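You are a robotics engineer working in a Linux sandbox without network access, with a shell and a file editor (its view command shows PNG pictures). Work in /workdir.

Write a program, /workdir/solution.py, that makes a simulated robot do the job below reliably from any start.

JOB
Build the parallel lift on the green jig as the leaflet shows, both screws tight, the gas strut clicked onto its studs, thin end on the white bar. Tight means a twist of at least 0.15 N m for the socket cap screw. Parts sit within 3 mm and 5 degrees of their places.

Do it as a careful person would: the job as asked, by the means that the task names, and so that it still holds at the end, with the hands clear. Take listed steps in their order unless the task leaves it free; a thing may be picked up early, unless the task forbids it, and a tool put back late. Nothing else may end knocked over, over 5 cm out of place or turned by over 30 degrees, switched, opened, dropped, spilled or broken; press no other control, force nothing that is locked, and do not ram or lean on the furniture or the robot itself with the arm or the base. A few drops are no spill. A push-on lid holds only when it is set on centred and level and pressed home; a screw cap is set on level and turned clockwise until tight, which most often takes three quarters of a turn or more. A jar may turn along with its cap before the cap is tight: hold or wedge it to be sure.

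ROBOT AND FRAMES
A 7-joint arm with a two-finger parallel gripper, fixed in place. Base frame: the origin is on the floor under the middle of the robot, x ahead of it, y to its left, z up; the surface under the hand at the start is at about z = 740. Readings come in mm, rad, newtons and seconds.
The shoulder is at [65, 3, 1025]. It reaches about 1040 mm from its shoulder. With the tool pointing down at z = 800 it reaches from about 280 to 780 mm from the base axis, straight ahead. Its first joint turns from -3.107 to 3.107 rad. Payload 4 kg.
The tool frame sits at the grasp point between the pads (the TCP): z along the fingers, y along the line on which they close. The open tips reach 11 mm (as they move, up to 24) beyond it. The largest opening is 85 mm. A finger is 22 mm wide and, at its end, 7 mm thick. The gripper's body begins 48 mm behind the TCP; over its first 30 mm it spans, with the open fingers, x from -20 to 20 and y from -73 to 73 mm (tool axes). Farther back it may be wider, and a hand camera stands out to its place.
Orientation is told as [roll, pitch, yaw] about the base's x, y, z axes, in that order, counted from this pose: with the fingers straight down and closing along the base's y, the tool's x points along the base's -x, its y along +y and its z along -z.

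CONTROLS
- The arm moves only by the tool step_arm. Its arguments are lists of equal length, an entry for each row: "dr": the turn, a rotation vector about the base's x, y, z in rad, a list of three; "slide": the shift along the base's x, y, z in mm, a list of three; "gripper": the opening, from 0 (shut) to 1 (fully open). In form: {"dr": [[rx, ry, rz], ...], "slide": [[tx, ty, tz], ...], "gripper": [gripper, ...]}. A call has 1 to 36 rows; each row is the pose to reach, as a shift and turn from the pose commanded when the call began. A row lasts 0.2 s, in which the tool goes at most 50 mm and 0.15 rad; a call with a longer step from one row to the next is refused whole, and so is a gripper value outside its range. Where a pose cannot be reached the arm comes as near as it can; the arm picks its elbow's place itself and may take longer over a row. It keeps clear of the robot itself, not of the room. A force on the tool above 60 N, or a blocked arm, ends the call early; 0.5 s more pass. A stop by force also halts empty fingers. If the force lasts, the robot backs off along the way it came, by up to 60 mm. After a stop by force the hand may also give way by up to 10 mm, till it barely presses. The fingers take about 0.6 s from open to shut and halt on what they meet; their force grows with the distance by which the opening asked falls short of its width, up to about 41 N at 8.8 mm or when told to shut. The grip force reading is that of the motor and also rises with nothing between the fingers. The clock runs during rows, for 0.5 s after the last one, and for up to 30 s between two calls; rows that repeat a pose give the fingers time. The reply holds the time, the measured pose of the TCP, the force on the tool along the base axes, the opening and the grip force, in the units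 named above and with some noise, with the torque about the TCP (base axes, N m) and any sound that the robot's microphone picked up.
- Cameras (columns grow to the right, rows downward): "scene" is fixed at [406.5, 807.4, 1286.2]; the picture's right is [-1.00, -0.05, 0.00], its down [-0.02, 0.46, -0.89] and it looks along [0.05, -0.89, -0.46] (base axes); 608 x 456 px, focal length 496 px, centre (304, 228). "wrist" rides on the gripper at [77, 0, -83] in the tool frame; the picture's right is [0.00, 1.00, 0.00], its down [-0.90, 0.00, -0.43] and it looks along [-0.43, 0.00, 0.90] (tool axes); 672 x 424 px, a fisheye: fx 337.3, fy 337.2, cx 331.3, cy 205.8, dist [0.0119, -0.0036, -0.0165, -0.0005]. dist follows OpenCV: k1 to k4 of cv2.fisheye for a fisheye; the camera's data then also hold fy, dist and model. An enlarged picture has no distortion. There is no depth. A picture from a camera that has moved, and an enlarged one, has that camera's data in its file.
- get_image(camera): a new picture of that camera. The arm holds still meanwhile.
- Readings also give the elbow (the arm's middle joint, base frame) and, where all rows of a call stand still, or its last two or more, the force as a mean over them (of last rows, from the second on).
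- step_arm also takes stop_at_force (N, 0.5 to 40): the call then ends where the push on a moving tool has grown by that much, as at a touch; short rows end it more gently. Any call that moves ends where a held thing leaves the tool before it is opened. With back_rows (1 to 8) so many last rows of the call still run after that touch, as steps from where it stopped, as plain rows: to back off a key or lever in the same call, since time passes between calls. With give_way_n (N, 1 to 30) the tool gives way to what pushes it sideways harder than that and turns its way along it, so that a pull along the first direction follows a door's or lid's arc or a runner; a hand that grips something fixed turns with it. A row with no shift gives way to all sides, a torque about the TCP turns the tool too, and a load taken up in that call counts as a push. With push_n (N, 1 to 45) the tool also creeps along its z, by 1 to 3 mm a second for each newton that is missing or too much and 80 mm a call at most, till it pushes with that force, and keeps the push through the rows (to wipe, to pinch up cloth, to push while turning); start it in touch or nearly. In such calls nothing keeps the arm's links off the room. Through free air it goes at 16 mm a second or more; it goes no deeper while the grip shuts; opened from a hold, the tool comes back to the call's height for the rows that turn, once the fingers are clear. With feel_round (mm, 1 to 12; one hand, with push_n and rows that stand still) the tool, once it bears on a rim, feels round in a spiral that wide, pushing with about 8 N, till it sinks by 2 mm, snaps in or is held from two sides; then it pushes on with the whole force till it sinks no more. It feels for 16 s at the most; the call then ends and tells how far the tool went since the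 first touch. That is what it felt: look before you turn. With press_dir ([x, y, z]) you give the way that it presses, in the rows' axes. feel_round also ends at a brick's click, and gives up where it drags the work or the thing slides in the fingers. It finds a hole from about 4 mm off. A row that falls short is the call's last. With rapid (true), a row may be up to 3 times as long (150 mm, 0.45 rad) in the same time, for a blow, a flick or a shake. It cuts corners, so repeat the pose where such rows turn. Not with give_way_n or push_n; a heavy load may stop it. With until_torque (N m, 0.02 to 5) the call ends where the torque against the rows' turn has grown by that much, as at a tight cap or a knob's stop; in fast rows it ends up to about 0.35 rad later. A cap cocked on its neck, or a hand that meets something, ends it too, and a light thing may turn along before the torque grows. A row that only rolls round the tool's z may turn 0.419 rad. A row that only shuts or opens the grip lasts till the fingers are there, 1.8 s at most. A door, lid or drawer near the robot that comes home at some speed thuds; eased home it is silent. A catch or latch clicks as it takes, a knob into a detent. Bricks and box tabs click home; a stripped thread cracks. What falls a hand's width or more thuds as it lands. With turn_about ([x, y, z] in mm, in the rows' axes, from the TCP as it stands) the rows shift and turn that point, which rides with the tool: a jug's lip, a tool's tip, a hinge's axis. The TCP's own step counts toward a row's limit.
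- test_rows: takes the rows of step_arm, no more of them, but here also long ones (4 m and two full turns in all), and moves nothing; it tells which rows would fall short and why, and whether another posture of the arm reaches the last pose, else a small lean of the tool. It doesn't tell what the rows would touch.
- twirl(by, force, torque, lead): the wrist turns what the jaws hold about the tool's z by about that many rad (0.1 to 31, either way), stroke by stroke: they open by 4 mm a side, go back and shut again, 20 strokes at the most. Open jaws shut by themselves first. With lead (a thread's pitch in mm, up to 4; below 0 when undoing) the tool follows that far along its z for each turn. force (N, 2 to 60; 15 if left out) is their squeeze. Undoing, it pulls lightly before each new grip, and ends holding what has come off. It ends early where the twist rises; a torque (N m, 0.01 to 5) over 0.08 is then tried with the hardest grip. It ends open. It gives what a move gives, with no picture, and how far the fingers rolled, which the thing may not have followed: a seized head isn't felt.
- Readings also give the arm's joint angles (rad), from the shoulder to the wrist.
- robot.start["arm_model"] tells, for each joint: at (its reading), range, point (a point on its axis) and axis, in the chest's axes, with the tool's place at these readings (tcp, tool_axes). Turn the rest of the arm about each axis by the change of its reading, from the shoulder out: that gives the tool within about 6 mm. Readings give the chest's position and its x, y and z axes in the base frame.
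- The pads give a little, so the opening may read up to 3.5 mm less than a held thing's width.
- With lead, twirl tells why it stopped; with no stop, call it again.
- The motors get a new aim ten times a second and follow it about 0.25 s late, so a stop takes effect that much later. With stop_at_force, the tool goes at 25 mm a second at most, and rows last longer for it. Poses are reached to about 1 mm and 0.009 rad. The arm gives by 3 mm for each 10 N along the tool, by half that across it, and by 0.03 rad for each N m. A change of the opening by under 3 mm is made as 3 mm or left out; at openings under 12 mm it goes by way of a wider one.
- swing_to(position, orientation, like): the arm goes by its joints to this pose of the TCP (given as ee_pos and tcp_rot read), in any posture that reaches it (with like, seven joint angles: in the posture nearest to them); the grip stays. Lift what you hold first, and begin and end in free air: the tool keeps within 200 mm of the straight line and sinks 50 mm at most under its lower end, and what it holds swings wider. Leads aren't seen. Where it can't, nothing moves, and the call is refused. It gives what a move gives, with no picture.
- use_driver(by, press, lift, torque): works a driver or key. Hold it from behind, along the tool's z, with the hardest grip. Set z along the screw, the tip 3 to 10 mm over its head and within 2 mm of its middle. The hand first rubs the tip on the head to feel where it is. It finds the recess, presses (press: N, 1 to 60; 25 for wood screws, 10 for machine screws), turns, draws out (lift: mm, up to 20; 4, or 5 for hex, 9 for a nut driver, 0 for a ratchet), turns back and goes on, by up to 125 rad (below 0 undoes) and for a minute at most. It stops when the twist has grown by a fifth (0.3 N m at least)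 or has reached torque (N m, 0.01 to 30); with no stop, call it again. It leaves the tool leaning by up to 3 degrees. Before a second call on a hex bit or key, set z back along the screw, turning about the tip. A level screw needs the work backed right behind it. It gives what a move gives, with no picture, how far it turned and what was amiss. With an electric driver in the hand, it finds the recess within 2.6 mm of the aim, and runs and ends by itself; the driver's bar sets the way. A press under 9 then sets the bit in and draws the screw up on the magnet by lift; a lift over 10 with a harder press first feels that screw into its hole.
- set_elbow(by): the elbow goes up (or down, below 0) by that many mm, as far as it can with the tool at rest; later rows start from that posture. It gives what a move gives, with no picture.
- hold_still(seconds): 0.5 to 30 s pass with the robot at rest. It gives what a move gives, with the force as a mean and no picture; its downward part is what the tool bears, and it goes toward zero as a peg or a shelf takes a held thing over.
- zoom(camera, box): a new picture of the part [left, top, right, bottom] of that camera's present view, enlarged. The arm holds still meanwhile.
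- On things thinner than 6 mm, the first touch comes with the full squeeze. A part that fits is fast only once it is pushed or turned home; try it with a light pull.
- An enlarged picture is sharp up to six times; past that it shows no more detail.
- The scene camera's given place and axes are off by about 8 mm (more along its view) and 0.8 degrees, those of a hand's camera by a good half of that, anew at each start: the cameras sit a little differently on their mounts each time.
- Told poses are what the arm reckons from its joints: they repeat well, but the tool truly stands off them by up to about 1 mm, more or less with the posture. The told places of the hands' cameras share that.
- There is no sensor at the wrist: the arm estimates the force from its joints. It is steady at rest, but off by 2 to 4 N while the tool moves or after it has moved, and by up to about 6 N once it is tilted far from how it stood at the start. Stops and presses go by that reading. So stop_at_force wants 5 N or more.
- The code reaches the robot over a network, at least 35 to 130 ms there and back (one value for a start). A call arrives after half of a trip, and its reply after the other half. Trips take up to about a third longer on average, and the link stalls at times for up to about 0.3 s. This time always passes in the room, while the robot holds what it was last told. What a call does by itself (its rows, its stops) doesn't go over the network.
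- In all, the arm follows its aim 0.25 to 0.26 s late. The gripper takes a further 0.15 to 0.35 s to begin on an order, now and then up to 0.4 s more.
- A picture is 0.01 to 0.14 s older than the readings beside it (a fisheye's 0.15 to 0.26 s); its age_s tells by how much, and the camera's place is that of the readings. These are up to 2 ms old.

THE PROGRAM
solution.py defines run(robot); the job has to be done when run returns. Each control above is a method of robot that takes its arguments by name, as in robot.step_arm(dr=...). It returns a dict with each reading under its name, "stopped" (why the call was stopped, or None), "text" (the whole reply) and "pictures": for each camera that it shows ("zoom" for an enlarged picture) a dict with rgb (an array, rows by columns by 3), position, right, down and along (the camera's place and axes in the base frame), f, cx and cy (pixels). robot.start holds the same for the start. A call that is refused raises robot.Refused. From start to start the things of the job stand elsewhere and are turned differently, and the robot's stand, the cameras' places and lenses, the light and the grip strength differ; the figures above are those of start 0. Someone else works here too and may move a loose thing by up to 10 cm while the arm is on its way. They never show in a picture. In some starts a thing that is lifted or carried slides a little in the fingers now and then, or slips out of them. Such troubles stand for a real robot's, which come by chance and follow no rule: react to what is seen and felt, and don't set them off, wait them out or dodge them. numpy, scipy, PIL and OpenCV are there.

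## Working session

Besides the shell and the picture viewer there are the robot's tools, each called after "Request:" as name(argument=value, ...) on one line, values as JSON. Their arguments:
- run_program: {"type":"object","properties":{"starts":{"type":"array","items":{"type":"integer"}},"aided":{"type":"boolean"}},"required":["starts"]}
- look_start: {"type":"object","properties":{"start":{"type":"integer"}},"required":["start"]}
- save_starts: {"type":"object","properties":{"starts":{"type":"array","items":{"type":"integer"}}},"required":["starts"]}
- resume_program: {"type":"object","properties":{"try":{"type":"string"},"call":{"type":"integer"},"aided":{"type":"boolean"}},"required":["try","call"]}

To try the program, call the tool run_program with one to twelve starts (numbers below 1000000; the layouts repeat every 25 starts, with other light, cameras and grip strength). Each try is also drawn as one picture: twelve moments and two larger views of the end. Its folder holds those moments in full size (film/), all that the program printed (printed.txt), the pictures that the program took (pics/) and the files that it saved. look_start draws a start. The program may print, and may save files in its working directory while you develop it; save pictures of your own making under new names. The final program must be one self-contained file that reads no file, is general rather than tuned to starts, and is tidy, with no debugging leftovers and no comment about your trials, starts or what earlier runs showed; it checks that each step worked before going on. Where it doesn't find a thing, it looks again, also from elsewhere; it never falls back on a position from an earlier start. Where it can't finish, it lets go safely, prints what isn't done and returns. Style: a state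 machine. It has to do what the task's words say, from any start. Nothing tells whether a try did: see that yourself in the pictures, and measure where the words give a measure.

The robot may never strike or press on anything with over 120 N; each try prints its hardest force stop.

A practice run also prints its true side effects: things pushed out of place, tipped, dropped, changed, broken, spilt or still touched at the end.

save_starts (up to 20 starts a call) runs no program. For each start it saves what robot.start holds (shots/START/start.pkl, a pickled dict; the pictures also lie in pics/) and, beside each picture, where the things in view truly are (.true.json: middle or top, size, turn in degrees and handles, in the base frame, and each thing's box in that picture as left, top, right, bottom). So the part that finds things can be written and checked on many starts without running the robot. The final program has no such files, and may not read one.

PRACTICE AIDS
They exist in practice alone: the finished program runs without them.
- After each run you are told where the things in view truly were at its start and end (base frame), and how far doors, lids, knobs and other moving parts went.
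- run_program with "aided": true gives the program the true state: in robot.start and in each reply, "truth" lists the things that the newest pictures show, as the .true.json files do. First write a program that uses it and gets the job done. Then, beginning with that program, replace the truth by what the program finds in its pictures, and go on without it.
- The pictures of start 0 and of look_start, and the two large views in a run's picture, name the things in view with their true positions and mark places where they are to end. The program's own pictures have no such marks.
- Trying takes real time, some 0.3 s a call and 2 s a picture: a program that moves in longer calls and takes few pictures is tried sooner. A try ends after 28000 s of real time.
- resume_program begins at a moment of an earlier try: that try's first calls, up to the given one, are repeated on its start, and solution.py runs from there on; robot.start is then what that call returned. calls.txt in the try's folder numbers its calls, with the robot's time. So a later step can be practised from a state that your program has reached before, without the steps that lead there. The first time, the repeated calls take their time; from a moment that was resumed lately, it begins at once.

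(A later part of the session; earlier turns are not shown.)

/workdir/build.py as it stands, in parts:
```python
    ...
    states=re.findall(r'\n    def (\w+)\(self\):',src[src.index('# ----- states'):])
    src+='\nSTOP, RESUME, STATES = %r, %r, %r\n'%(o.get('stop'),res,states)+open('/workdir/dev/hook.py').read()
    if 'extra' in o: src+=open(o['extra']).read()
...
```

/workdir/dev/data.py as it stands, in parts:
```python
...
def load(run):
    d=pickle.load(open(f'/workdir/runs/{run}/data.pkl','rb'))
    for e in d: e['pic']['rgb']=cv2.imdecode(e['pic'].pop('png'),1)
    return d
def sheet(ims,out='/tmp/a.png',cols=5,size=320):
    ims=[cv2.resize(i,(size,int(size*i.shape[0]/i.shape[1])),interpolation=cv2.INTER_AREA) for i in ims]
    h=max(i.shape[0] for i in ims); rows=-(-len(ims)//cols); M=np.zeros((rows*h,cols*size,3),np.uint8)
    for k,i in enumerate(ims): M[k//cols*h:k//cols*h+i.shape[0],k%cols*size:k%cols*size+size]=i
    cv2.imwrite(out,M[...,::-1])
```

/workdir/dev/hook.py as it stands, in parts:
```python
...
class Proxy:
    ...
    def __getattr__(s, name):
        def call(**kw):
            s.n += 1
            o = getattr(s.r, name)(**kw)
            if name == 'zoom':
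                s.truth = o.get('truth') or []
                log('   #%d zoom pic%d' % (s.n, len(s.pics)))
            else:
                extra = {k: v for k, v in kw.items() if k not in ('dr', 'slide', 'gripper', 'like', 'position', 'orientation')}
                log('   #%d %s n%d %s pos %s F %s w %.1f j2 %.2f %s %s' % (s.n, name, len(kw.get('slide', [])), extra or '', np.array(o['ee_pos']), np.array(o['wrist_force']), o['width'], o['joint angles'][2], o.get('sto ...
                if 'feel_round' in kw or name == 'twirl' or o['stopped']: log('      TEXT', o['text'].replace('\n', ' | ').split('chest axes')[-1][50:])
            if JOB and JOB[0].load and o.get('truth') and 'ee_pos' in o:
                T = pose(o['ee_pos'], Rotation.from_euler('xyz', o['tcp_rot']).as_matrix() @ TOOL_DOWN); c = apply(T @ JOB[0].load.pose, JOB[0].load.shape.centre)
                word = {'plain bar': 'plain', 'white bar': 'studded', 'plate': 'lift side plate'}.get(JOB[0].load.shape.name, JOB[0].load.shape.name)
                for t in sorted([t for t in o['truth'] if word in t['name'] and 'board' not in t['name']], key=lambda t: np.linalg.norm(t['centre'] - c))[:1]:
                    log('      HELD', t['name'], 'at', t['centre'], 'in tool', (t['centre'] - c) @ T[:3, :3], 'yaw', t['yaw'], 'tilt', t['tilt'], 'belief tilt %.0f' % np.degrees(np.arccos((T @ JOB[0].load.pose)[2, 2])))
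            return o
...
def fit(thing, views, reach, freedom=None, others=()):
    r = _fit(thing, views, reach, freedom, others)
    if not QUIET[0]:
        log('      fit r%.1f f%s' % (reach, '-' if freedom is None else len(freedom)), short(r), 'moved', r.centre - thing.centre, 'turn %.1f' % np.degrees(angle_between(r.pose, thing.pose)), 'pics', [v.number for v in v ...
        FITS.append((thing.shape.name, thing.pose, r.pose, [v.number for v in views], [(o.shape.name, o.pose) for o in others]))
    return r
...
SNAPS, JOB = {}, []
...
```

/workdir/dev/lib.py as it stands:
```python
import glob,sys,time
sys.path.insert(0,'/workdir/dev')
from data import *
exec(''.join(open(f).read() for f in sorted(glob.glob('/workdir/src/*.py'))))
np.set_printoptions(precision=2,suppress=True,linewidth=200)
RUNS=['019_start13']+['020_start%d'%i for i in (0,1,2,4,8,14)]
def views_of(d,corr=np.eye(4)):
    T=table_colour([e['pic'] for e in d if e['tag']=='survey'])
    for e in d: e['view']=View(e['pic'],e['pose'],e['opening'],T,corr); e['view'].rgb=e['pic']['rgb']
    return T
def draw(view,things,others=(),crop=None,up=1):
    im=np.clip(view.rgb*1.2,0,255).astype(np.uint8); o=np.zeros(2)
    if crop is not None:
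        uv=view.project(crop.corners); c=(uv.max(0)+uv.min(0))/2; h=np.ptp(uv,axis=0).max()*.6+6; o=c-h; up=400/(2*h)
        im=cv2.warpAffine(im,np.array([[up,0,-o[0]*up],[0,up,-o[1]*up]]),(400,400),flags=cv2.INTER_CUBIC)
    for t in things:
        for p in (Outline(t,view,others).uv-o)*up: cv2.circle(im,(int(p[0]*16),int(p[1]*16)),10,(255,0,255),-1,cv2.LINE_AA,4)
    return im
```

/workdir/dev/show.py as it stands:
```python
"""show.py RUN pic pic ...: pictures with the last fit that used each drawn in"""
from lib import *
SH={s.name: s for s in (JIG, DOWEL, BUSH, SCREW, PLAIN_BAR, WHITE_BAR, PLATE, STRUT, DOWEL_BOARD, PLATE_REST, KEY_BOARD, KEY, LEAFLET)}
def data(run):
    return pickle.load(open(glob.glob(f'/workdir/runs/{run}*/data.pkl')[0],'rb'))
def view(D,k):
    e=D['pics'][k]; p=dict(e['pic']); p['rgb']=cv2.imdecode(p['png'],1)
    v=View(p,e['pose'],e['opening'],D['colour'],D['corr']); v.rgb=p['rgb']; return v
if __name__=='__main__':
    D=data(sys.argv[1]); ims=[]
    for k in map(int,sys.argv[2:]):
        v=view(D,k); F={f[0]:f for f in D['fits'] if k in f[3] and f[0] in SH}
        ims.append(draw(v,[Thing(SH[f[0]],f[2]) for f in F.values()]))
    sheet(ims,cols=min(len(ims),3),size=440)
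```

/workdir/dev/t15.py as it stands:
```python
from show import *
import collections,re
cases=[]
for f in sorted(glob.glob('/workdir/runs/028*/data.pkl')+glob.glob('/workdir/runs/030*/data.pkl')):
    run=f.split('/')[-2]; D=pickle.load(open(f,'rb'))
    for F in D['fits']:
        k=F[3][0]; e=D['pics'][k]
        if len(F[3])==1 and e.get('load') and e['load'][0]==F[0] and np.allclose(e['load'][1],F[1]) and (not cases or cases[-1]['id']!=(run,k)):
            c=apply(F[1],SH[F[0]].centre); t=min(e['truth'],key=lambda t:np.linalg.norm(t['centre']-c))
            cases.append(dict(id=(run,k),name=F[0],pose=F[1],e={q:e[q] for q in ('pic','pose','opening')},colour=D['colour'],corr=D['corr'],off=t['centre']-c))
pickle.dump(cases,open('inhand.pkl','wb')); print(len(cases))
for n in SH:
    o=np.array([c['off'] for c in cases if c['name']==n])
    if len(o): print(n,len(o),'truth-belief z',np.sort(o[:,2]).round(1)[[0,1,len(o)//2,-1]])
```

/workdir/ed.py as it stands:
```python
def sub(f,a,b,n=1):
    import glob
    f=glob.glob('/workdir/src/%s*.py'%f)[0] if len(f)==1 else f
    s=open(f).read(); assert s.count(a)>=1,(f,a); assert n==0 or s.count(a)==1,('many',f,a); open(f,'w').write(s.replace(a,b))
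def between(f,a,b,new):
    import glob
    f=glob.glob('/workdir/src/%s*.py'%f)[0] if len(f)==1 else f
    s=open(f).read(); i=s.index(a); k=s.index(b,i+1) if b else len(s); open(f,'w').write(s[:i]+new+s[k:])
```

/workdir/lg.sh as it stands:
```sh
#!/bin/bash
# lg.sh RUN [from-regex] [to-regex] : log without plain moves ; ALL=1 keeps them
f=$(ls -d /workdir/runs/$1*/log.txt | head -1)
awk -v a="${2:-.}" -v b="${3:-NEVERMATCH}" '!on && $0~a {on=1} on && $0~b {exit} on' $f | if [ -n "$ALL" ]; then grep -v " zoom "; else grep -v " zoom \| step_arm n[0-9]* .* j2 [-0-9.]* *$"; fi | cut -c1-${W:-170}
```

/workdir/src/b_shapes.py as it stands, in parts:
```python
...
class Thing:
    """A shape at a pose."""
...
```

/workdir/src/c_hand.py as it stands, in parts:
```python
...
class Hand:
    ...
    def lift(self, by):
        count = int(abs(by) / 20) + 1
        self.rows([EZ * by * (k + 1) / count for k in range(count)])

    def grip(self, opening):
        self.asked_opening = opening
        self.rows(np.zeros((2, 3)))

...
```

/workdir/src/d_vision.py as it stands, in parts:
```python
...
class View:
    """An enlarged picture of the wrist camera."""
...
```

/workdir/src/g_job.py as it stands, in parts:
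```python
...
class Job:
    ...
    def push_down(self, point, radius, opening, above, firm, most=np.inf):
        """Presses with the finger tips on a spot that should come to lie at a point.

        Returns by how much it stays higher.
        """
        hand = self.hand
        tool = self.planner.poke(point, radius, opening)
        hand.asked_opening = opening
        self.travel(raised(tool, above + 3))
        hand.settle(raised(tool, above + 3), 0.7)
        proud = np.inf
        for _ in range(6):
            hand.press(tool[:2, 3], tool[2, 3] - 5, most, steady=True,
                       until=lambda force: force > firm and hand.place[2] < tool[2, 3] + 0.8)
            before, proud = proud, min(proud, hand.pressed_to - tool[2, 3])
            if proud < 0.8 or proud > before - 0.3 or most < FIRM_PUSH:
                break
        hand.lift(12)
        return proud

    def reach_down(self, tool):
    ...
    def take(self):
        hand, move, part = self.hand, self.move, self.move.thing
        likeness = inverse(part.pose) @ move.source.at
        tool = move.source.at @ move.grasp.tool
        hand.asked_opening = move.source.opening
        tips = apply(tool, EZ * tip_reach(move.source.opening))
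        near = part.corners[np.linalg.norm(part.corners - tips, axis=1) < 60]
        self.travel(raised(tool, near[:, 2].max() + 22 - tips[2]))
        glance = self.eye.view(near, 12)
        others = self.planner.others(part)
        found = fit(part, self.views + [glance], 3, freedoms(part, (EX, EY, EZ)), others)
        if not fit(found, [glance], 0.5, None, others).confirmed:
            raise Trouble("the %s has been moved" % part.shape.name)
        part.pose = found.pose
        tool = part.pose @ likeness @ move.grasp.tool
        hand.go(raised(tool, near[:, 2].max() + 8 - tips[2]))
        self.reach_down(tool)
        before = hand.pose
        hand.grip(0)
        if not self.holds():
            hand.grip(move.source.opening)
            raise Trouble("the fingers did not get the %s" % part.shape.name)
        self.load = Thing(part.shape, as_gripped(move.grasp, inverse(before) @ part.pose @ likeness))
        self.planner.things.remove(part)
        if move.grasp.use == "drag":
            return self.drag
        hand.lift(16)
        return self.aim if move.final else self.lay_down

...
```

```bash
cd /workdir; ALL=1 W=200 ./lg.sh 033_start13 "== take plain bar" "== survey" | head -70
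```

```text
== take plain bar after call 240
   #241 step_arm n11  pos [323.3 136.8 803.3] F [ 1.7 -0.7 -0.6] w 42.5 j2 -0.26  
      fit r3.0 f4 plain bar [323.39 134.99 749.83] yaw 76.7 sc 0.80 sh 0.46 wk 0.38 share 0.34 moved [ 0.05 -0.01  0.04] turn 0.0 pics [33, 34, 35]
      fit r0.5 f- plain bar [323.63 134.74 749.83] yaw 76.7 sc 0.67 sh 0.47 wk 0.47 share 0.34 moved [ 0.24 -0.25  0.  ] turn 0.0 pics [35]
   #243 step_arm n5  pos [324.3 137.7 789.6] F [ 2.4 -0.7  0.7] w 42.5 j2 -0.24  
   #244 step_arm n10 {'stop_at_force': 8.0} pos [323.5 137.3 768.7] F [ 1.5 -0.5  0.5] w 42.5 j2 -0.19  
   #245 step_arm n2  pos [323.6 137.5 768.3] F [ 2.  -1.   0.3] w 27.9 j2 -0.19  
   #246 step_arm n1  pos [323.2 136.9 784.5] F [ 2.1 -1.3 -6. ] w 27.9 j2 -0.22  
      HELD plain lift bar at [322.0, 133.0, 766.0] in tool [-1.88 -0.37 -0.  ] yaw -103.0 tilt 0 belief tilt 0
== aim plain bar after call 246
   #247 step_arm n11  pos [452.  102.7 841.6] F [ 2.9 -0.5  2.3] w 0.0 j2 -0.26 stopped in row 9: the held thing left the tool; the commanded pose is now the measured one 
      TEXT 0]] | stopped in row 9: the held thing left the tool; the commanded pose is now the measured one
      HELD plain lift bar at [450.0, 99.0, 770.0] in tool [ 8.79 -0.72 52.03] yaw -107.0 tilt 0 belief tilt 0
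!! aim Trouble('the arm did not get where it was sent (stopped in row 9: the held thing left the tool; the commanded pose is now the measured one)')
== recover plain bar after call 247
```

```bash
cd /workdir && W=200 ./lg.sh 033_start14 "== choose plate 2" | grep -v HELD | sed -n 1,70p
```

```text
== choose plate 2 after call 658
   move plate [ 694.38 -338.92  759.92] final cost 0.2+0.4+0.1 open 56 56 from [718.22  -0.49 777.61  -1.16  -0.14  -0.06] to [621.38  -0.29 807.11   0.28   0.04  -0.14]
== press_home plate 2 after call 658
   PUSHED proud 0.36
== choose plate 2 after call 667
   move screw [ 454.76 -236.37  745.89] final cost 0.6+0.5+2.0 open 27 27 from [468.18  -0.52 767.82   0.93  -0.2    0.15] to [672.25   0.14 818.79  -1.32  -1.13  -0.29]
== inspect screw 1 after call 667
      fit r7.0 f- screw [ 454.93 -236.09  745.89] yaw 22.5 sc 0.41 sh 0.22 wk 0.14 share 1.00 moved [0.18 0.28 0.  ] turn 1.1 pics [71]
   move screw [ 454.93 -236.09  745.89] final cost 0.6+0.5+2.0 open 27 27 from [468.41  -0.52 767.82   0.91  -0.2    0.15] to [672.25   0.14 818.79  -1.32  -1.13  -0.29]
== take screw 1 after call 669
      fit r3.0 f4 screw [ 454.72 -236.32  745.  ] yaw 23.0 sc 0.28 sh 0.19 wk 0.12 share 1.00 moved [-0.22 -0.23 -0.89] turn 0.5 pics [71, 72]
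      fit r0.5 f- screw [ 454.8  -236.31  745.  ] yaw 23.1 sc 0.12 sh 0.16 wk 0.12 share 1.00 moved [0.08 0.   0.  ] turn 0.1 pics [72]
!! take Trouble('the screw has been moved')
== recover screw 1 after call 671
== survey screw 1 after call 672
== find_parts screw 1 after call 692
       jig [695.2  -51.25 769.94] yaw -0.2 sc 0.76 sh 0.00 wk 0.00 share 0.00
       dowel [778.68  72.66 773.84] yaw -0.2 sc 1.00 sh 0.00 wk 0.00 share 0.00
       dowel [688.58  72.83 773.84] yaw -0.2 sc 1.00 sh 0.00 wk 0.00 share 0.00
       dowel [ 701.83 -175.7   773.84] yaw -0.2 sc 1.00 sh 0.00 wk 0.00 share 0.00
       dowel [ 612.21 -176.03  773.84] yaw -0.2 sc 1.00 sh 0.00 wk 0.00 share 0.00
       plain bar [650.2  -51.1  770.34] yaw -107.2 sc 1.00 sh 0.00 wk 0.00 share 0.00
       white bar [740.2  -51.4  779.94] yaw -107.2 sc 1.00 sh 0.00 wk 0.00 share 0.00
       bush [779.4   73.48 773.34] yaw -0.2 sc 1.00 sh 0.00 wk 0.00 share 0.00
       bush [689.04  73.29 773.34] yaw -0.2 sc 1.00 sh 0.00 wk 0.00 share 0.00
       bush [ 701.79 -175.58  773.34] yaw -0.2 sc 1.00 sh 0.00 wk 0.00 share 0.00
       bush [ 611.56 -175.19  773.34] yaw -0.2 sc 1.00 sh 0.00 wk 0.00 share 0.00
       plate [733.44  73.21 789.84] yaw -0.2 sc 1.00 sh 0.00 wk 0.00 share 0.00
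       plate [ 657.49 -175.93  789.84] yaw -0.2 sc 1.00 sh 0.00 wk 0.00 share 0.00
       leaflet [940.47  22.57 868.57] yaw 3.4 sc 0.95 sh 0.61 wk 0.61 share 0.43
       key [ 538.76 -419.04  795.34] yaw 88.6 sc 0.56 sh 0.62 wk 0.61 share 1.00
       dowel board [532.73 302.57 747.34] yaw -84.8 sc 0.98 sh 0.77 wk 0.77 share 0.82
       plate rest [ 658.62 -336.76  748.34] yaw 85.5 sc 0.97 sh 0.57 wk 0.47 share 0.85
       key board [ 538.9  -370.11  752.34] yaw -91.0 sc 0.97 sh 0.71 wk 0.71 share 0.69
       strut [ 867.93 -296.24  748.82] yaw 31.3 sc 0.75 sh 0.48 wk 0.45 share 1.00
       screw [ 460.2  -359.68  745.89] yaw -63.1 sc 0.85 sh 0.51 wk 0.47 share 1.00
       screw [ 455.07 -236.11  745.89] yaw 24.2 sc 0.64 sh 0.42 wk 0.38 share 1.00
   cpu 11 s
== choose screw 1 after call 692
   move screw [ 455.07 -236.11  745.89] final cost 0.6+0.5+2.0 open 27 27 from [468.21  -0.51 767.82   0.94  -0.2    0.15] to [672.25   0.14 818.79  -1.32  -1.13  -0.29]
== inspect screw 1 after call 692
      fit r7.0 f- screw [ 454.98 -236.1   745.89] yaw 22.5 sc 0.40 sh 0.22 wk 0.14 share 1.00 moved [-0.09  0.    0.  ] turn 1.7 pics [83]
   move screw [ 454.98 -236.1   745.89] final cost 0.6+0.5+2.0 open 27 27 from [468.45  -0.52 767.82   0.91  -0.2    0.15] to [672.25   0.14 818.79  -1.32  -1.13  -0.29]
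== take screw 1 after call 694
      fit r3.0 f4 screw [ 454.87 -236.23  745.35] yaw 22.9 sc 0.27 sh 0.19 wk 0.13 share 1.00 moved [-0.11 -0.13 -0.54] turn 0.4 pics [83, 84]
      fit r0.5 f- screw [ 454.95 -236.24  745.35] yaw 23.1 sc 0.12 sh 0.16 wk 0.12 share 1.00 moved [ 0.08 -0.01  0.  ] turn 0.2 pics [84]
!! take Trouble('the screw has been moved')
== recover screw 1 after call 696
== survey screw 1 after call 697
== find_parts screw 1 after call 717
       jig [695.2  -51.25 769.94] yaw -0.2 sc 0.76 sh 0.00 wk 0.00 share 0.00
       dowel [778.68  72.66 773.84] yaw -0.2 sc 1.00 sh 0.00 wk 0.00 share 0.00
       dowel [688.58  72.83 773.84] yaw -0.2 sc 1.00 sh 0.00 wk 0.00 share 0.00
       dowel [ 701.83 -175.7   773.84] yaw -0.2 sc 1.00 sh 0.00 wk 0.00 share 0.00
       dowel [ 612.21 -176.03  773.84] yaw -0.2 sc 1.00 sh 0.00 wk 0.00 share 0.00
       plain bar [650.2  -51.1  770.34] yaw -107.2 sc 1.00 sh 0.00 wk 0.00 share 0.00
       white bar [740.2  -51.4  779.94] yaw -107.2 sc 1.00 sh 0.00 wk 0.00 share 0.00
       bush [779.4   73.48 773.34] yaw -0.2 sc 1.00 sh 0.00 wk 0.00 share 0.00
       bush [689.04  73.29 773.34] yaw -0.2 sc 1.00 sh 0.00 wk 0.00 share 0.00
       bush [ 701.79 -175.58  773.34] yaw -0.2 sc 1.00 sh 0.00 wk 0.00 share 0.00
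       bush [ 611.56 -175.19  773.34] yaw -0.2 sc 1.00 sh 0.00 wk 0.00 share 0.00
       plate [733.44  73.21 789.84] yaw -0.2 sc 1.00 sh 0.00 wk 0.00 share 0.00
       plate [ 657.49 -175.93  789.84] yaw -0.2 sc 1.00 sh 0.00 wk 0.00 share 0.00
       leaflet [940.35  22.55 868.57] yaw 3.4 sc 0.95 sh 0.66 wk 0.66 share 0.39
       key [ 538.38 -420.69  795.34] yaw 88.5 sc 0.50 sh 0.55 wk 0.54 share 1.00
       dowel board [532.72 302.66 747.34] yaw -84.8 sc 0.98 sh 0.74 wk 0.74 share 0.76
       plate rest [ 658.49 -336.94  748.34] yaw 85.3 sc 0.96 sh 0.61 wk 0.48 share 0.96
       key board [ 538.89 -370.04  752.34] yaw -91.1 sc 0.96 sh 0.74 wk 0.74 share 0.83
       strut [ 868.31 -296.8   748.82] yaw 31.2 sc 0.78 sh 0.49 wk 0.38 share 1.00
       screw [ 460.2  -359.74  745.89] yaw -63.4 sc 0.81 sh 0.48 wk 0.47 share 1.00
```

```bash
cd /workdir/dev && python - <<'E'
from show import *
D=data('033_start14'); ims=[]
for k in (71,72):
    v=view(D,k); F={f[0]:f for f in D['fits'] if k in f[3] and f[0] in SH}
    ims.append(draw(v,[Thing(SH[f[0]],f[2]) for f in F.values()]))
D=data('033_start13')
for k in (37,38,39,43):
    v=view(D,k); ims.append(draw(v,[]))
sheet(ims,cols=3,size=440)
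E
```

```text
(no output)
```

View /tmp/a.png

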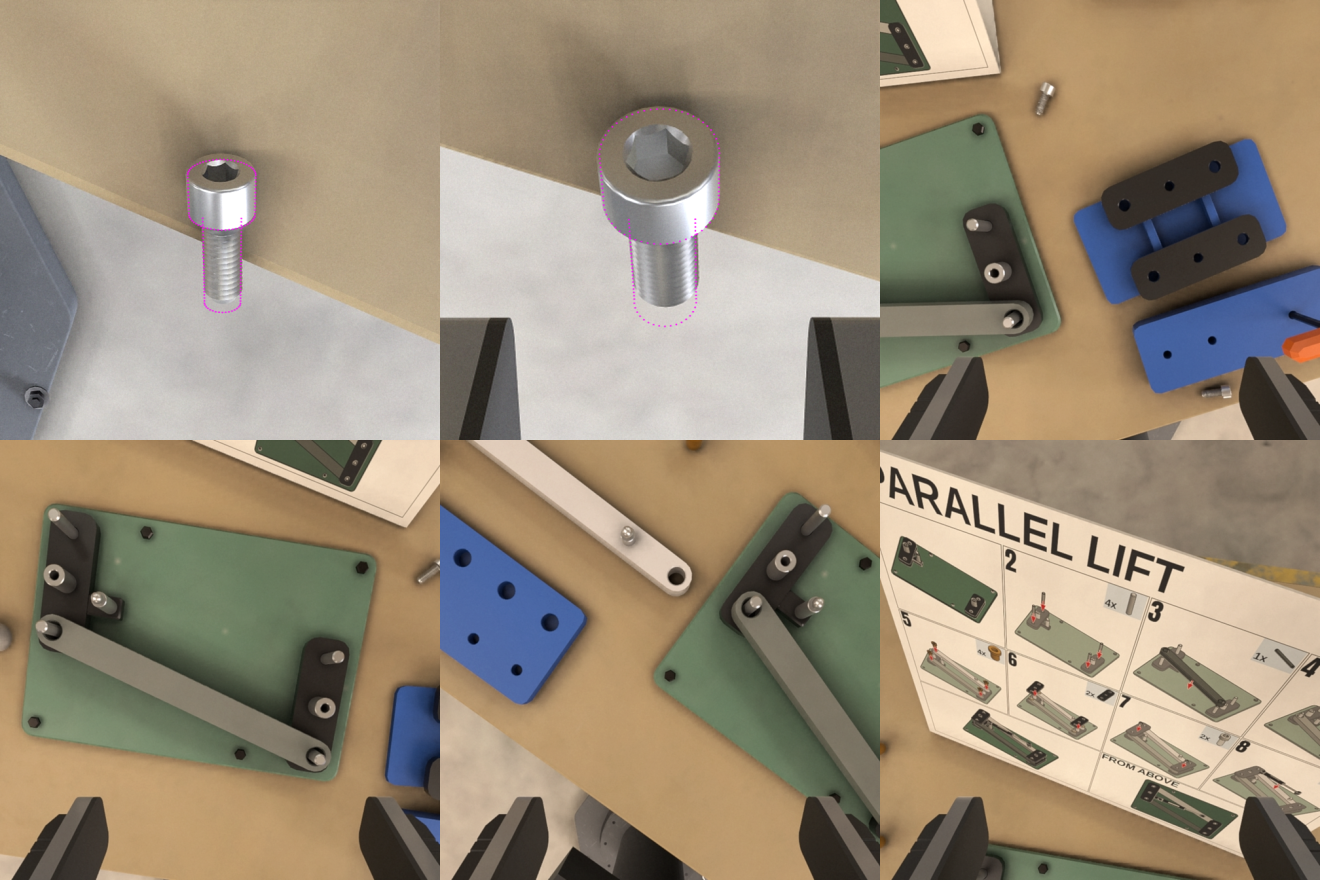

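```bash
cd /workdir && grep -n "PUSHED\|== press_home\|== tighten\|== click_on" runs/033_start16/log.txt | awk '{$1="";print}' | paste - - | cut -c1-100 | head -14; ALL=1 ./lg.sh 033_start16 "== insert dowel 1" "== inspect dowel 2" | cut -c1-130 | grep -v HELD
```

```text
 PUSHED proud 0.70	 press_home dowel 1 after call 75
 PUSHED proud -0.12	 press_home dowel 2 after call 127
 PUSHED proud -0.62	 press_home dowel 3 after call 176
 PUSHED proud -0.12	 press_home dowel 4 after call 236
 PUSHED proud -0.12	 press_home bush 1 after call 379
 PUSHED proud 0.44	 press_home bush 2 after call 440
 PUSHED proud 0.24	 press_home bush 3 after call 506
 PUSHED proud 0.24	 press_home bush 4 after call 566
 PUSHED proud 0.14	 press_home plate 1 after call 624
 PUSHED proud 0.58	 press_home plate 2 after call 665
 PUSHED proud 0.48	 tighten screw 1 after call 697
 PUSHED proud 0.58	 tighten screw 2 after call 737
 PUSHED proud 0.38	 click_on strut after call 847
 PUSHED proud -0.02	 PUSHED proud -0.32
== insert dowel 1 after call 58
   #59 step_arm n9  pos [727.5 -27.1 813.8] F [ 0.2  0.8 -0.5] w 9.9 j2 -0.26  
   #60 step_arm n4  pos [727.5 -27.1 813.6] F [ 0.5  0.8 -0.3] w 9.9 j2 -0.26  
   #61 step_arm n4  pos [728.3 -26.6 814.6] F [0.4 1.  0.4] w 9.9 j2 -0.26  
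   #62 step_arm n4  pos [728.  -26.8 814.1] F [0.2 1.8 0.3] w 9.9 j2 -0.26  
   #63 step_arm n1  pos [728.1 -26.7 811.6] F [ 0.5  1.6 -0.5] w 9.9 j2 -0.26  
   #64 step_arm n1  pos [727.8 -26.7 809.1] F [ 0.3  1.  -0.6] w 9.9 j2 -0.26  
   #65 step_arm n1  pos [728.  -26.4 807.3] F [1.1 1.  0.4] w 9.9 j2 -0.26  
   #66 step_arm n1  pos [728.  -26.4 807.3] F [-0.5  1.1  4.2] w 9.9 j2 -0.26  
   #67 step_arm n1  pos [727.8 -26.7 805.1] F [1.5 0.9 2.7] w 9.9 j2 -0.26  
   #68 step_arm n1  pos [727.5 -26.7 803.5] F [1.5 0.5 4.8] w 9.9 j2 -0.26  
   #69 step_arm n1  pos [727.5 -26.6 803.4] F [0.7 0.5 7.5] w 9.9 j2 -0.26  
   #70 step_arm n1  pos [727.6 -26.7 801.4] F [ 1.6 -0.7  8.1] w 9.9 j2 -0.26  
   #71 step_arm n1  pos [727.5 -26.5 799.2] F [ 0.6 -1.1  9.5] w 9.9 j2 -0.26  
   #72 step_arm n1  pos [727.5 -26.7 797.8] F [ 1.1 -0.8  8.7] w 9.9 j2 -0.26  
   #73 step_arm n1  pos [727.7 -26.7 797.8] F [ 3.  -0.9 -0.8] w 9.9 j2 -0.26  
   #74 step_arm n2  pos [727.7 -26.7 797.8] F [ 2.7 -1.1 -1.2] w 24.4 j2 -0.26  
   #75 step_arm n2  pos [728. -27. 818.] F [ 0.6 -1.8 -0.9] w 24.4 j2 -0.26  
== choose dowel 1 after call 75
   move dowel [502.82 192.52 768.85] final cost 0.0+0.0+0.0 open 24 24 from [482.97   0.41 794.12  -0.02   0.    -0.  ] to [668.23
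== press_home dowel 1 after call 75
   #76 step_arm n7  pos [727.3 -26.7 838.7] F [ 0.8  0.8 -1. ] w 0.0 j2 -0.25  
   #77 step_arm n1  pos [727.3 -26.7 836.4] F [ 0.8  1.6 -0.3] w 0.0 j2 -0.25  
   #78 step_arm n1  pos [727.4 -26.8 833.9] F [ 1.2  2.1 -0.3] w 0.0 j2 -0.25  
   #79 step_arm n1  pos [727.4 -26.9 830.6] F [0.3 2.2 0.8] w 0.0 j2 -0.25  
   #80 step_arm n1  pos [727.9 -26.7 828.6] F [1.1 1.4 0.4] w 0.0 j2 -0.24  
   #81 step_arm n1  pos [727.9 -26.7 826. ] F [0.3 1.5 1.7] w 0.0 j2 -0.24  
   #82 step_arm n1  pos [727.5 -26.8 823.7] F [0.  1.2 1.1] w 0.0 j2 -0.24  
   #83 step_arm n1  pos [727.9 -26.6 821.9] F [-0.6  0.1  1.5] w 0.0 j2 -0.24  
   #84 step_arm n1  pos [728.1 -26.5 821.9] F [-0.8  0.2  4.8] w 0.0 j2 -0.24  
   #85 step_arm n1  pos [728.4 -26.7 821.8] F [-0.8  1.2  8.1] w 0.0 j2 -0.28  
   #86 step_arm n1  pos [728.3 -26.7 821.8] F [-1.3  0.7 10.5] w 0.0 j2 -0.28  
   #87 step_arm n1  pos [728.3 -26.7 821.8] F [-2.1  1.4 14.1] w 0.0 j2 -0.28  
   #88 step_arm n1  pos [728.2 -26.7 821.8] F [-2.3  0.7 16.3] w 0.0 j2 -0.28  
   #89 step_arm n1  pos [728.1 -26.7 821.8] F [-2.5  1.4 19.8] w 0.0 j2 -0.28  
   #90 step_arm n1  pos [728.1 -26.7 821.8] F [-3.8  1.4 22.7] w 0.0 j2 -0.28  
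   #91 step_arm n1  pos [728.1 -26.7 821.7] F [-3.8  0.7 26.1] w 0.0 j2 -0.28  
   #92 step_arm n1  pos [728.  -26.7 821.7] F [-3.4  1.4 28.3] w 0.0 j2 -0.28  
   #93 step_arm n1  pos [728.  -26.7 821.7] F [-5.3  1.4 32.5] w 0.0 j2 -0.28  
   #94 step_arm n1  pos [727.9 -26.7 821.7] F [-5.7  0.8 34.8] w 0.0 j2 -0.28  
   #95 step_arm n1  pos [727.9 -26.7 821.7] F [-7.7  0.7 38.7] w 0.0 j2 -0.28  
   #96 step_arm n1  pos [728.  -26.7 821.7] F [-9.   0.8 41.5] w 0.0 j2 -0.28  
   #97 step_arm n1  pos [728.2 -26.7 821.7] F [-9.5  1.1 45.5] w 0.0 j2 -0.28  
   #98 step_arm n1  pos [728.4 -27.1 821.9] F [-0.3  0.3  0.6] w 0.0 j2 -0.27  
   #99 step_arm n1  pos [727.4 -26.6 833.7] F [ 0.7  1.5 -1.1] w 0.0 j2 -0.27  
   PUSHED proud -0.12
== choose dowel 1 after call 99
   move dowel [502.78 142.61 769.22] final cost 0.0+0.0+0.0 open 24 24 from [465.27   0.31 794.12   0.08   0.    -0.  ] to [578.21
```

```bash
cd /workdir && python - <<'E'
import pickle,numpy as np
D=pickle.load(open('runs/033_start16/data.pkl','rb'))
last=None
for k,e in enumerate(D['pics']):
    z=[(t['centre']) for t in e['truth'] if 'dowel' in t['name'] and abs(t['centre'][0]-728)<4 and abs(t['centre'][1]+26)<4]
    if z and z!=last: print(k,e['call'],z); last=z
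print(D['pics'][30]['truth'][0])
E
grep -n "^== " runs/033_start16/log.txt | grep -v "choose\|inspect" | awk '{print $2,$3,$4,$NF}' | tr '\n' ';' | cut -c1-2500
```

```text
21 101 [[728.0, -26.0, 773.0]]
49 408 [[728.0, -26.0, 775.0]]
{'name': 'ground pivot dowel', 'centre': [503.0, 293.0, 769.0], 'size': [10.0, 10.0, 50.0], 'yaw': -90.0, 'tilt': 0, 'foot_top_z': [744.0, 794.0]}
wake after call 0;survey after call 1;find_jig after call 21;measure_jig after call 23;find_parts after call 45;take dowel 1 47;aim dowel 1 55;insert dowel 1 58;press_home dowel 1 75;take dowel 2 101;aim dowel 2 107;insert dowel 2 110;press_home dowel 2 127;take dowel 3 153;aim dowel 3 159;insert dowel 3 162;press_home dowel 3 176;take dowel 4 203;aim dowel 4 209;insert dowel 4 212;press_home dowel 4 236;take plain bar 264;aim plain bar 270;insert plain bar 272;centre_bar plain bar 299;take white bar 307;aim white bar 315;insert white bar 317;centre_bar white bar 343;take bush 1 349;aim bush 1 355;insert bush 1 358;press_home bush 1 379;take bush 2 408;aim bush 2 414;insert bush 2 417;press_home bush 2 440;take bush 3 471;aim bush 3 477;insert bush 3 480;press_home bush 3 506;take bush 4 536;aim bush 4 542;insert bush 4 545;press_home bush 4 566;take plate 1 592;aim plate 1 598;insert plate 1 601;press_home plate 1 624;take plate 2 634;aim plate 2 640;insert plate 2 643;press_home plate 2 665;take screw 1 679;aim screw 1 685;insert screw 1 688;tighten screw 1 697;take screw 2 717;aim screw 2 725;insert screw 2 728;tighten screw 2 737;take strut after 762;drag strut after 771;leave_on_table strut after 772;survey strut after 775;find_parts strut after 795;take strut after 799;lay_down strut after 805;leave_on_table strut after 815;take strut after 822;aim strut after 828;insert strut after 830;click_on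 strut after 847;withdraw after call 889;
```

```bash
cd /workdir && ALL=1 ./lg.sh 033_start16 "== aim bush 1" "== take bush 2" | cut -c1-150 | grep -v HELD;  python - <<'E'
import pickle,numpy as np
D=pickle.load(open('runs/033_start16/data.pkl','rb'))
for k,e in enumerate(D['pics']):
    z=[(t['name'][:12],t['foot_top_z']) for t in e['truth'] if abs(t['centre'][0]-728)<4 and abs(t['centre'][1]+26)<4]
    if z and 40<k<60: print(k,e['call'],z)
E
```

```text
== aim bush 1 after call 355
   #356 step_arm n11  pos [665.6 -26.9 903.8] F [ 1.4  0.6 -0.1] w 22.9 j2 0.17  
      fit r4.0 f2 dowel [727.93 -27.53 773.22] yaw -0.0 sc 0.16 sh 0.45 wk 0.22 share 0.63 moved [ 0.34 -0.65  0.  ] turn 0.0 pics [47]
      fit r5.0 f4 bush [663.32 -27.4  874.09] yaw 0.2 sc 0.71 sh 0.40 wk 0.23 share 0.75 moved [-2.21 -0.44 -0.57] turn 3.4 pics [48]
      fit r0.5 f1 bush [664.24 -26.96 874.66] yaw 0.2 sc 0.61 sh 0.23 wk 0.09 share 0.76 moved [-1.3 -0.   0. ] turn 0.0 pics [48]
== insert bush 1 after call 358
   #359 step_arm n8  pos [728.1 -27.4 843.7] F [ 2.8 -0.7  0.1] w 22.9 j2 0.17  
   #360 step_arm n1  pos [728.4 -27.3 841.2] F [ 2.5 -0.4 -0.6] w 22.9 j2 0.17  
   #361 step_arm n1  pos [728.  -27.2 838.9] F [ 1.6 -0.2 -0.7] w 22.9 j2 0.17  
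   #362 step_arm n1  pos [727.9 -27.4 836.1] F [ 2.2 -0.9 -0.6] w 22.9 j2 0.17  
   #363 step_arm n1  pos [728.  -27.3 833.4] F [ 2.3 -0.3 -1.4] w 22.9 j2 0.17  
   #364 step_arm n1  pos [728.1 -27.2 831.2] F [ 1.8 -0.3 -0.5] w 22.9 j2 0.17  
   #365 step_arm n1  pos [728.3 -27.1 828.8] F [ 2.1 -0.5 -0.8] w 22.9 j2 0.17  
   #366 step_arm n1  pos [728.3 -27.3 826.1] F [ 2.1 -1.5 -0.7] w 22.9 j2 0.17  
   #367 step_arm n1  pos [728.2 -27.1 823.6] F [ 1.2 -0.9 -0.9] w 22.9 j2 0.17  
   #368 step_arm n1  pos [728.1 -27.3 821.2] F [ 1.4 -1.3  0.1] w 22.9 j2 0.17  
   #369 step_arm n1  pos [728.1 -27.2 818.7] F [ 1.4 -0.5 -0.7] w 22.9 j2 0.16  
   #370 step_arm n1  pos [728.2 -27.  817.5] F [1.4 0.3 1.5] w 22.9 j2 0.16  
   #371 step_arm n1  pos [728.2 -27.  817.5] F [0.8 0.8 5.1] w 22.9 j2 0.16  
   #372 step_arm n1  pos [728.2 -27.1 817. ] F [-0.4  0.7  7.5] w 22.9 j2 0.16  
   #373 step_arm n1  pos [728.  -27.1 816.9] F [-0.7  0.2 10.3] w 22.9 j2 0.16  
   #374 step_arm n1  pos [728.3 -27.4 814.4] F [ 1.6  1.8 10.2] w 22.9 j2 0.16  
   #375 step_arm n1  pos [728.2 -27.4 814.3] F [-0.4  1.9 14.4] w 22.9 j2 0.16  
   #376 step_arm n1  pos [728.2 -27.5 813.8] F [-1.   1.5 16.5] w 22.9 j2 0.16  
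   #377 step_arm n1  pos [728.4 -27.5 813.8] F [1.6 0.3 0.8] w 22.9 j2 0.16  
   #378 step_arm n2  pos [728.3 -27.8 813.7] F [ 1.5 -0.5  0.6] w 37.2 j2 0.16  
   #379 step_arm n2  pos [727.9 -27.6 834. ] F [1.4 0.9 0.1] w 37.2 j2 0.16  
== choose bush 1 after call 379
   move bush [493.36  15.39 751.86] final cost 0.0+0.0+0.5 open 36.8 36.8 from [433.74   0.04 780.78  -0.04   0.    -0.  ] to [668.6   -0.04 811.28   
== press_home bush 1 after call 379
   #380 step_arm n13  pos [727.7 -27.8 832.3] F [ 2.5  1.  -1.2] w 13.3 j2 0.31  
   #381 step_arm n1  pos [728.3 -27.5 829.6] F [ 2.2  0.5 -0.6] w 13.3 j2 0.31  
   #382 step_arm n1  pos [728.2 -27.8 827.9] F [ 2.5 -1.1 -0.4] w 13.3 j2 0.31  
   #383 step_arm n1  pos [728.  -27.3 824.2] F [ 1.8 -0.4 -0.9] w 13.3 j2 0.31  
   #384 step_arm n1  pos [728.3 -27.6 823.1] F [ 0.9 -0.7  1.3] w 13.3 j2 0.31  
   #385 step_arm n1  pos [728.3 -27.5 823.1] F [-0.3 -0.7  4.6] w 13.3 j2 0.31  
   #386 step_arm n1  pos [728.2 -27.6 823. ] F [ 1.2 -1.1  8.2] w 13.3 j2 0.31  
   #387 step_arm n1  pos [728.2 -27.5 823. ] F [ 0.3 -1.  10.6] w 13.3 j2 0.31  
   #388 step_arm n1  pos [728.1 -27.6 823. ] F [-1.6 -0.9 14.7] w 13.3 j2 0.31  
   #389 step_arm n1  pos [728.  -27.6 823. ] F [-0.7 -1.1 16.6] w 13.3 j2 0.31  
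   #390 step_arm n1  pos [728.  -27.6 822.9] F [-2.3 -0.9 20.1] w 13.5 j2 0.31  
   #391 step_arm n1  pos [728.2 -27.8 821.2] F [-1.7 -1.2 20.2] w 13.5 j2 0.30  
   #392 step_arm n1  pos [728.2 -27.7 821.2] F [-2.2 -1.7 23.3] w 13.5 j2 0.31  
   #393 step_arm n1  pos [728.1 -27.8 821.2] F [-2.  -1.1 25.6] w 13.5 j2 0.30  
   #394 step_arm n1  pos [727.9 -27.6 817.8] F [-1.7 -1.6 25.3] w 13.5 j2 0.30  
   #395 step_arm n1  pos [727.8 -27.5 815.6] F [-1.8  0.4 25.3] w 13.5 j2 0.30  
   #396 step_arm n1  pos [727.9 -27.6 813.2] F [-1.9  0.9 25.4] w 13.5 j2 0.30  
   #397 step_arm n1  pos [728.  -27.4 810.9] F [-1.7  0.8 26.4] w 13.5 j2 0.30  
   #398 step_arm n1  pos [727.9 -27.5 810.1] F [-2.8  0.9 28.5] w 14.0 j2 0.30  
   #399 step_arm n1  pos [727.5 -27.5 810. ] F [-4.3  0.9 31.9] w 10.4 j2 0.30  
   #400 step_arm n1  pos [727.5 -27.4 810. ] F [-6.1  1.  35.8] w 10.4 j2 0.30  
   #401 step_arm n1  pos [727.5 -27.4 810. ] F [-7.3  1.2 38.4] w 10.4 j2 0.30  
   #402 step_arm n1  pos [727.5 -27.4 810. ] F [-8.6  1.2 41.1] w 10.4 j2 0.30  
   #403 step_arm n1  pos [727.5 -27.4 810. ] F [-10.4   1.4  45.1] w 10.4 j2 0.30  
   #404 step_arm n1  pos [728.2 -27.  810.1] F [2.8 1.2 0.5] w 9.9 j2 0.30  
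   #405 step_arm n1  pos [728.2 -27.5 820.2] F [ 3.5  0.9 -5.6] w 9.9 j2 0.30  
   PUSHED proud 0.44
== choose bush 1 after call 405
   #406 set_elbow n0 {'by': 200} pos [728.7 -27.  821.7] F [1.9 0.4 1.1] w 13.3 j2 0.30  
   move bush [690.86 221.68 752.22] final cost 0.0+0.0+0.6 open 36.8 36.8 from [668.77   0.34 780.78   0.05   0.    -0.  ] to [578.21  -0.05 811.28   
== inspect bush 2 after call 406
   #407 step_arm n16  pos [634.4 198.2 874.5] F [ 3.3  0.8 -0.4] w 37.2 j2 0.07  
      fit r7.0 f- bush [690.79 221.58 752.22] yaw 0.0 sc 0.84 sh 0.67 wk 0.68 share 1.00 moved [-0.08 -0.09  0.  ] turn 0.0 pics [49]
   move bush [690.78 221.58 752.22] final cost 0.0+0.0+0.6 open 36.8 36.8 from [668.66   0.34 780.78   0.05   0.    -0.  ] to [578.21  -0.05 811.28   
41 309 [('ground pivot', [748.0, 798.0])]
42 317 [('ground pivot', [748.0, 798.0])]
43 345 [('ground pivot', [748.0, 798.0])]
44 347 [('ground pivot', [748.0, 798.0])]
45 349 [('ground pivot', [748.0, 798.0])]
46 351 [('ground pivot', [748.0, 798.0])]
47 357 [('ground pivot', [748.0, 798.0])]
48 358 [('ground pivot', [748.0, 798.0])]
49 408 [('ground pivot', [750.0, 800.0]), ('flanged bush', [761.0, 786.0])]
50 410 [('ground pivot', [750.0, 800.0]), ('flanged bush', [761.0, 786.0])]
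51 416 [('ground pivot', [750.0, 800.0]), ('flanged bush', [761.0, 786.0])]
52 417 [('ground pivot', [750.0, 800.0]), ('flanged bush', [761.0, 786.0])]
53 471 [('ground pivot', [750.0, 800.0]), ('flanged bush', [761.0, 786.0])]
54 473 [('ground pivot', [750.0, 800.0]), ('flanged bush', [761.0, 786.0])]
55 479 [('ground pivot', [750.0, 800.0]), ('flanged bush', [761.0, 786.0])]
56 480 [('ground pivot', [750.0, 800.0]), ('flanged bush', [761.0, 786.0])]
57 536 [('ground pivot', [750.0, 800.0]), ('flanged bush', [761.0, 786.0])]
58 538 [('ground pivot', [750.0, 800.0]), ('flanged bush', [761.0, 786.0])]
59 544 [('ground pivot', [750.0, 800.0]), ('flanged bush', [761.0, 786.0])]
```

```bash
cd /workdir && python - <<'E'
from ed import *
sub('g','''                break
        hand.lift(12)
        return proud''','''                break
        if opening:
            hand.grip(opening + 7)
        hand.lift(12)
        return proud''')
sub('g','if not fit(found, [glance], 0.5, None, others).confirmed:','if not fit(found, [glance], 0.5, None, others).crisp:')
sub('/workdir/dev/hook.py','np.arccos((T @ JOB[0].load.pose)[2, 2])','np.arccos(np.clip((T @ JOB[0].load.pose)[2, 2], -1, 1))')
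E
cd dev && sed -i "s#glob.glob('/workdir/runs/030\*/data.pkl'))#glob.glob('/workdir/runs/030*/data.pkl')+glob.glob('/workdir/runs/033*/data.pkl'))#" t15.py && python t15.py && cat > t16.py <<'E'
from show import *
cases=pickle.load(open('inhand.pkl','rb'))
def V(c):
    e=c['e']; p=dict(e['pic']); p['rgb']=cv2.imdecode(p['png'],1)
    v=View(p,e['pose'],e['opening'],c['colour'],c['corr']); v.rgb=p['rgb']; return v
if __name__=='__main__':
    ims=[]
    for n in ('dowel','bush','plain bar','white bar','plate','screw','strut'):
        cs=sorted([c for c in cases if c['name']==n],key=lambda c:c['off'][2])
        for c in cs[:1]+cs[len(cs)//2:len(cs)//2+(n not in('plain bar','white bar'))]:
            print(n,c['id'],c['off']); ims.append(draw(V(c),[Thing(SH[n],c['pose'])]))
    sheet(ims,cols=4,size=340)
E
python t16.py
```

```text
236
dowel 72 truth-belief z [-10.   -1.7  -0.1   1.7]
bush 60 truth-belief z [-0.6 -0.5  0.4  2.3]
screw 28 truth-belief z [-2.5 -1.4 -0.3  1.1]
plain bar 17 truth-belief z [-3.3 -1.1 -0.2  0.6]
white bar 16 truth-belief z [-3.9 -1.4 -0.2  0.9]
plate 30 truth-belief z [-5.5 -1.1  0.3  1.3]
strut 13 truth-belief z [-0.5 -0.4  0.8  2.1]
dowel ('028_start5', 24) [ -0.35  -0.53 -10.  ]
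dowel ('028_start5', 28) [-0.34  0.35 -0.11]
bush ('028_start4', 78) [ 0.02 -0.44 -0.6 ]
bush ('030_start11', 56) [-0.3  0.3  0.4]
plain bar ('030_start12', 49) [-0.13 -0.99 -3.31]
white bar ('030_start12', 55) [ 0.24 -0.41 -3.88]
plate ('033_start17', 70) [-0.45  0.2  -5.53]
plate ('028_start5', 76) [-0.63 -0.37  0.3 ]
screw ('033_start17', 78) [-0.75 -1.32 -2.47]
screw ('030_start7', 92) [ 0.08  0.97 -0.26]
strut ('030_start7', 105) [ 0.71 -0.55 -0.48]
strut ('028_start4', 100) [ 0.29 -0.38  0.8 ]
```

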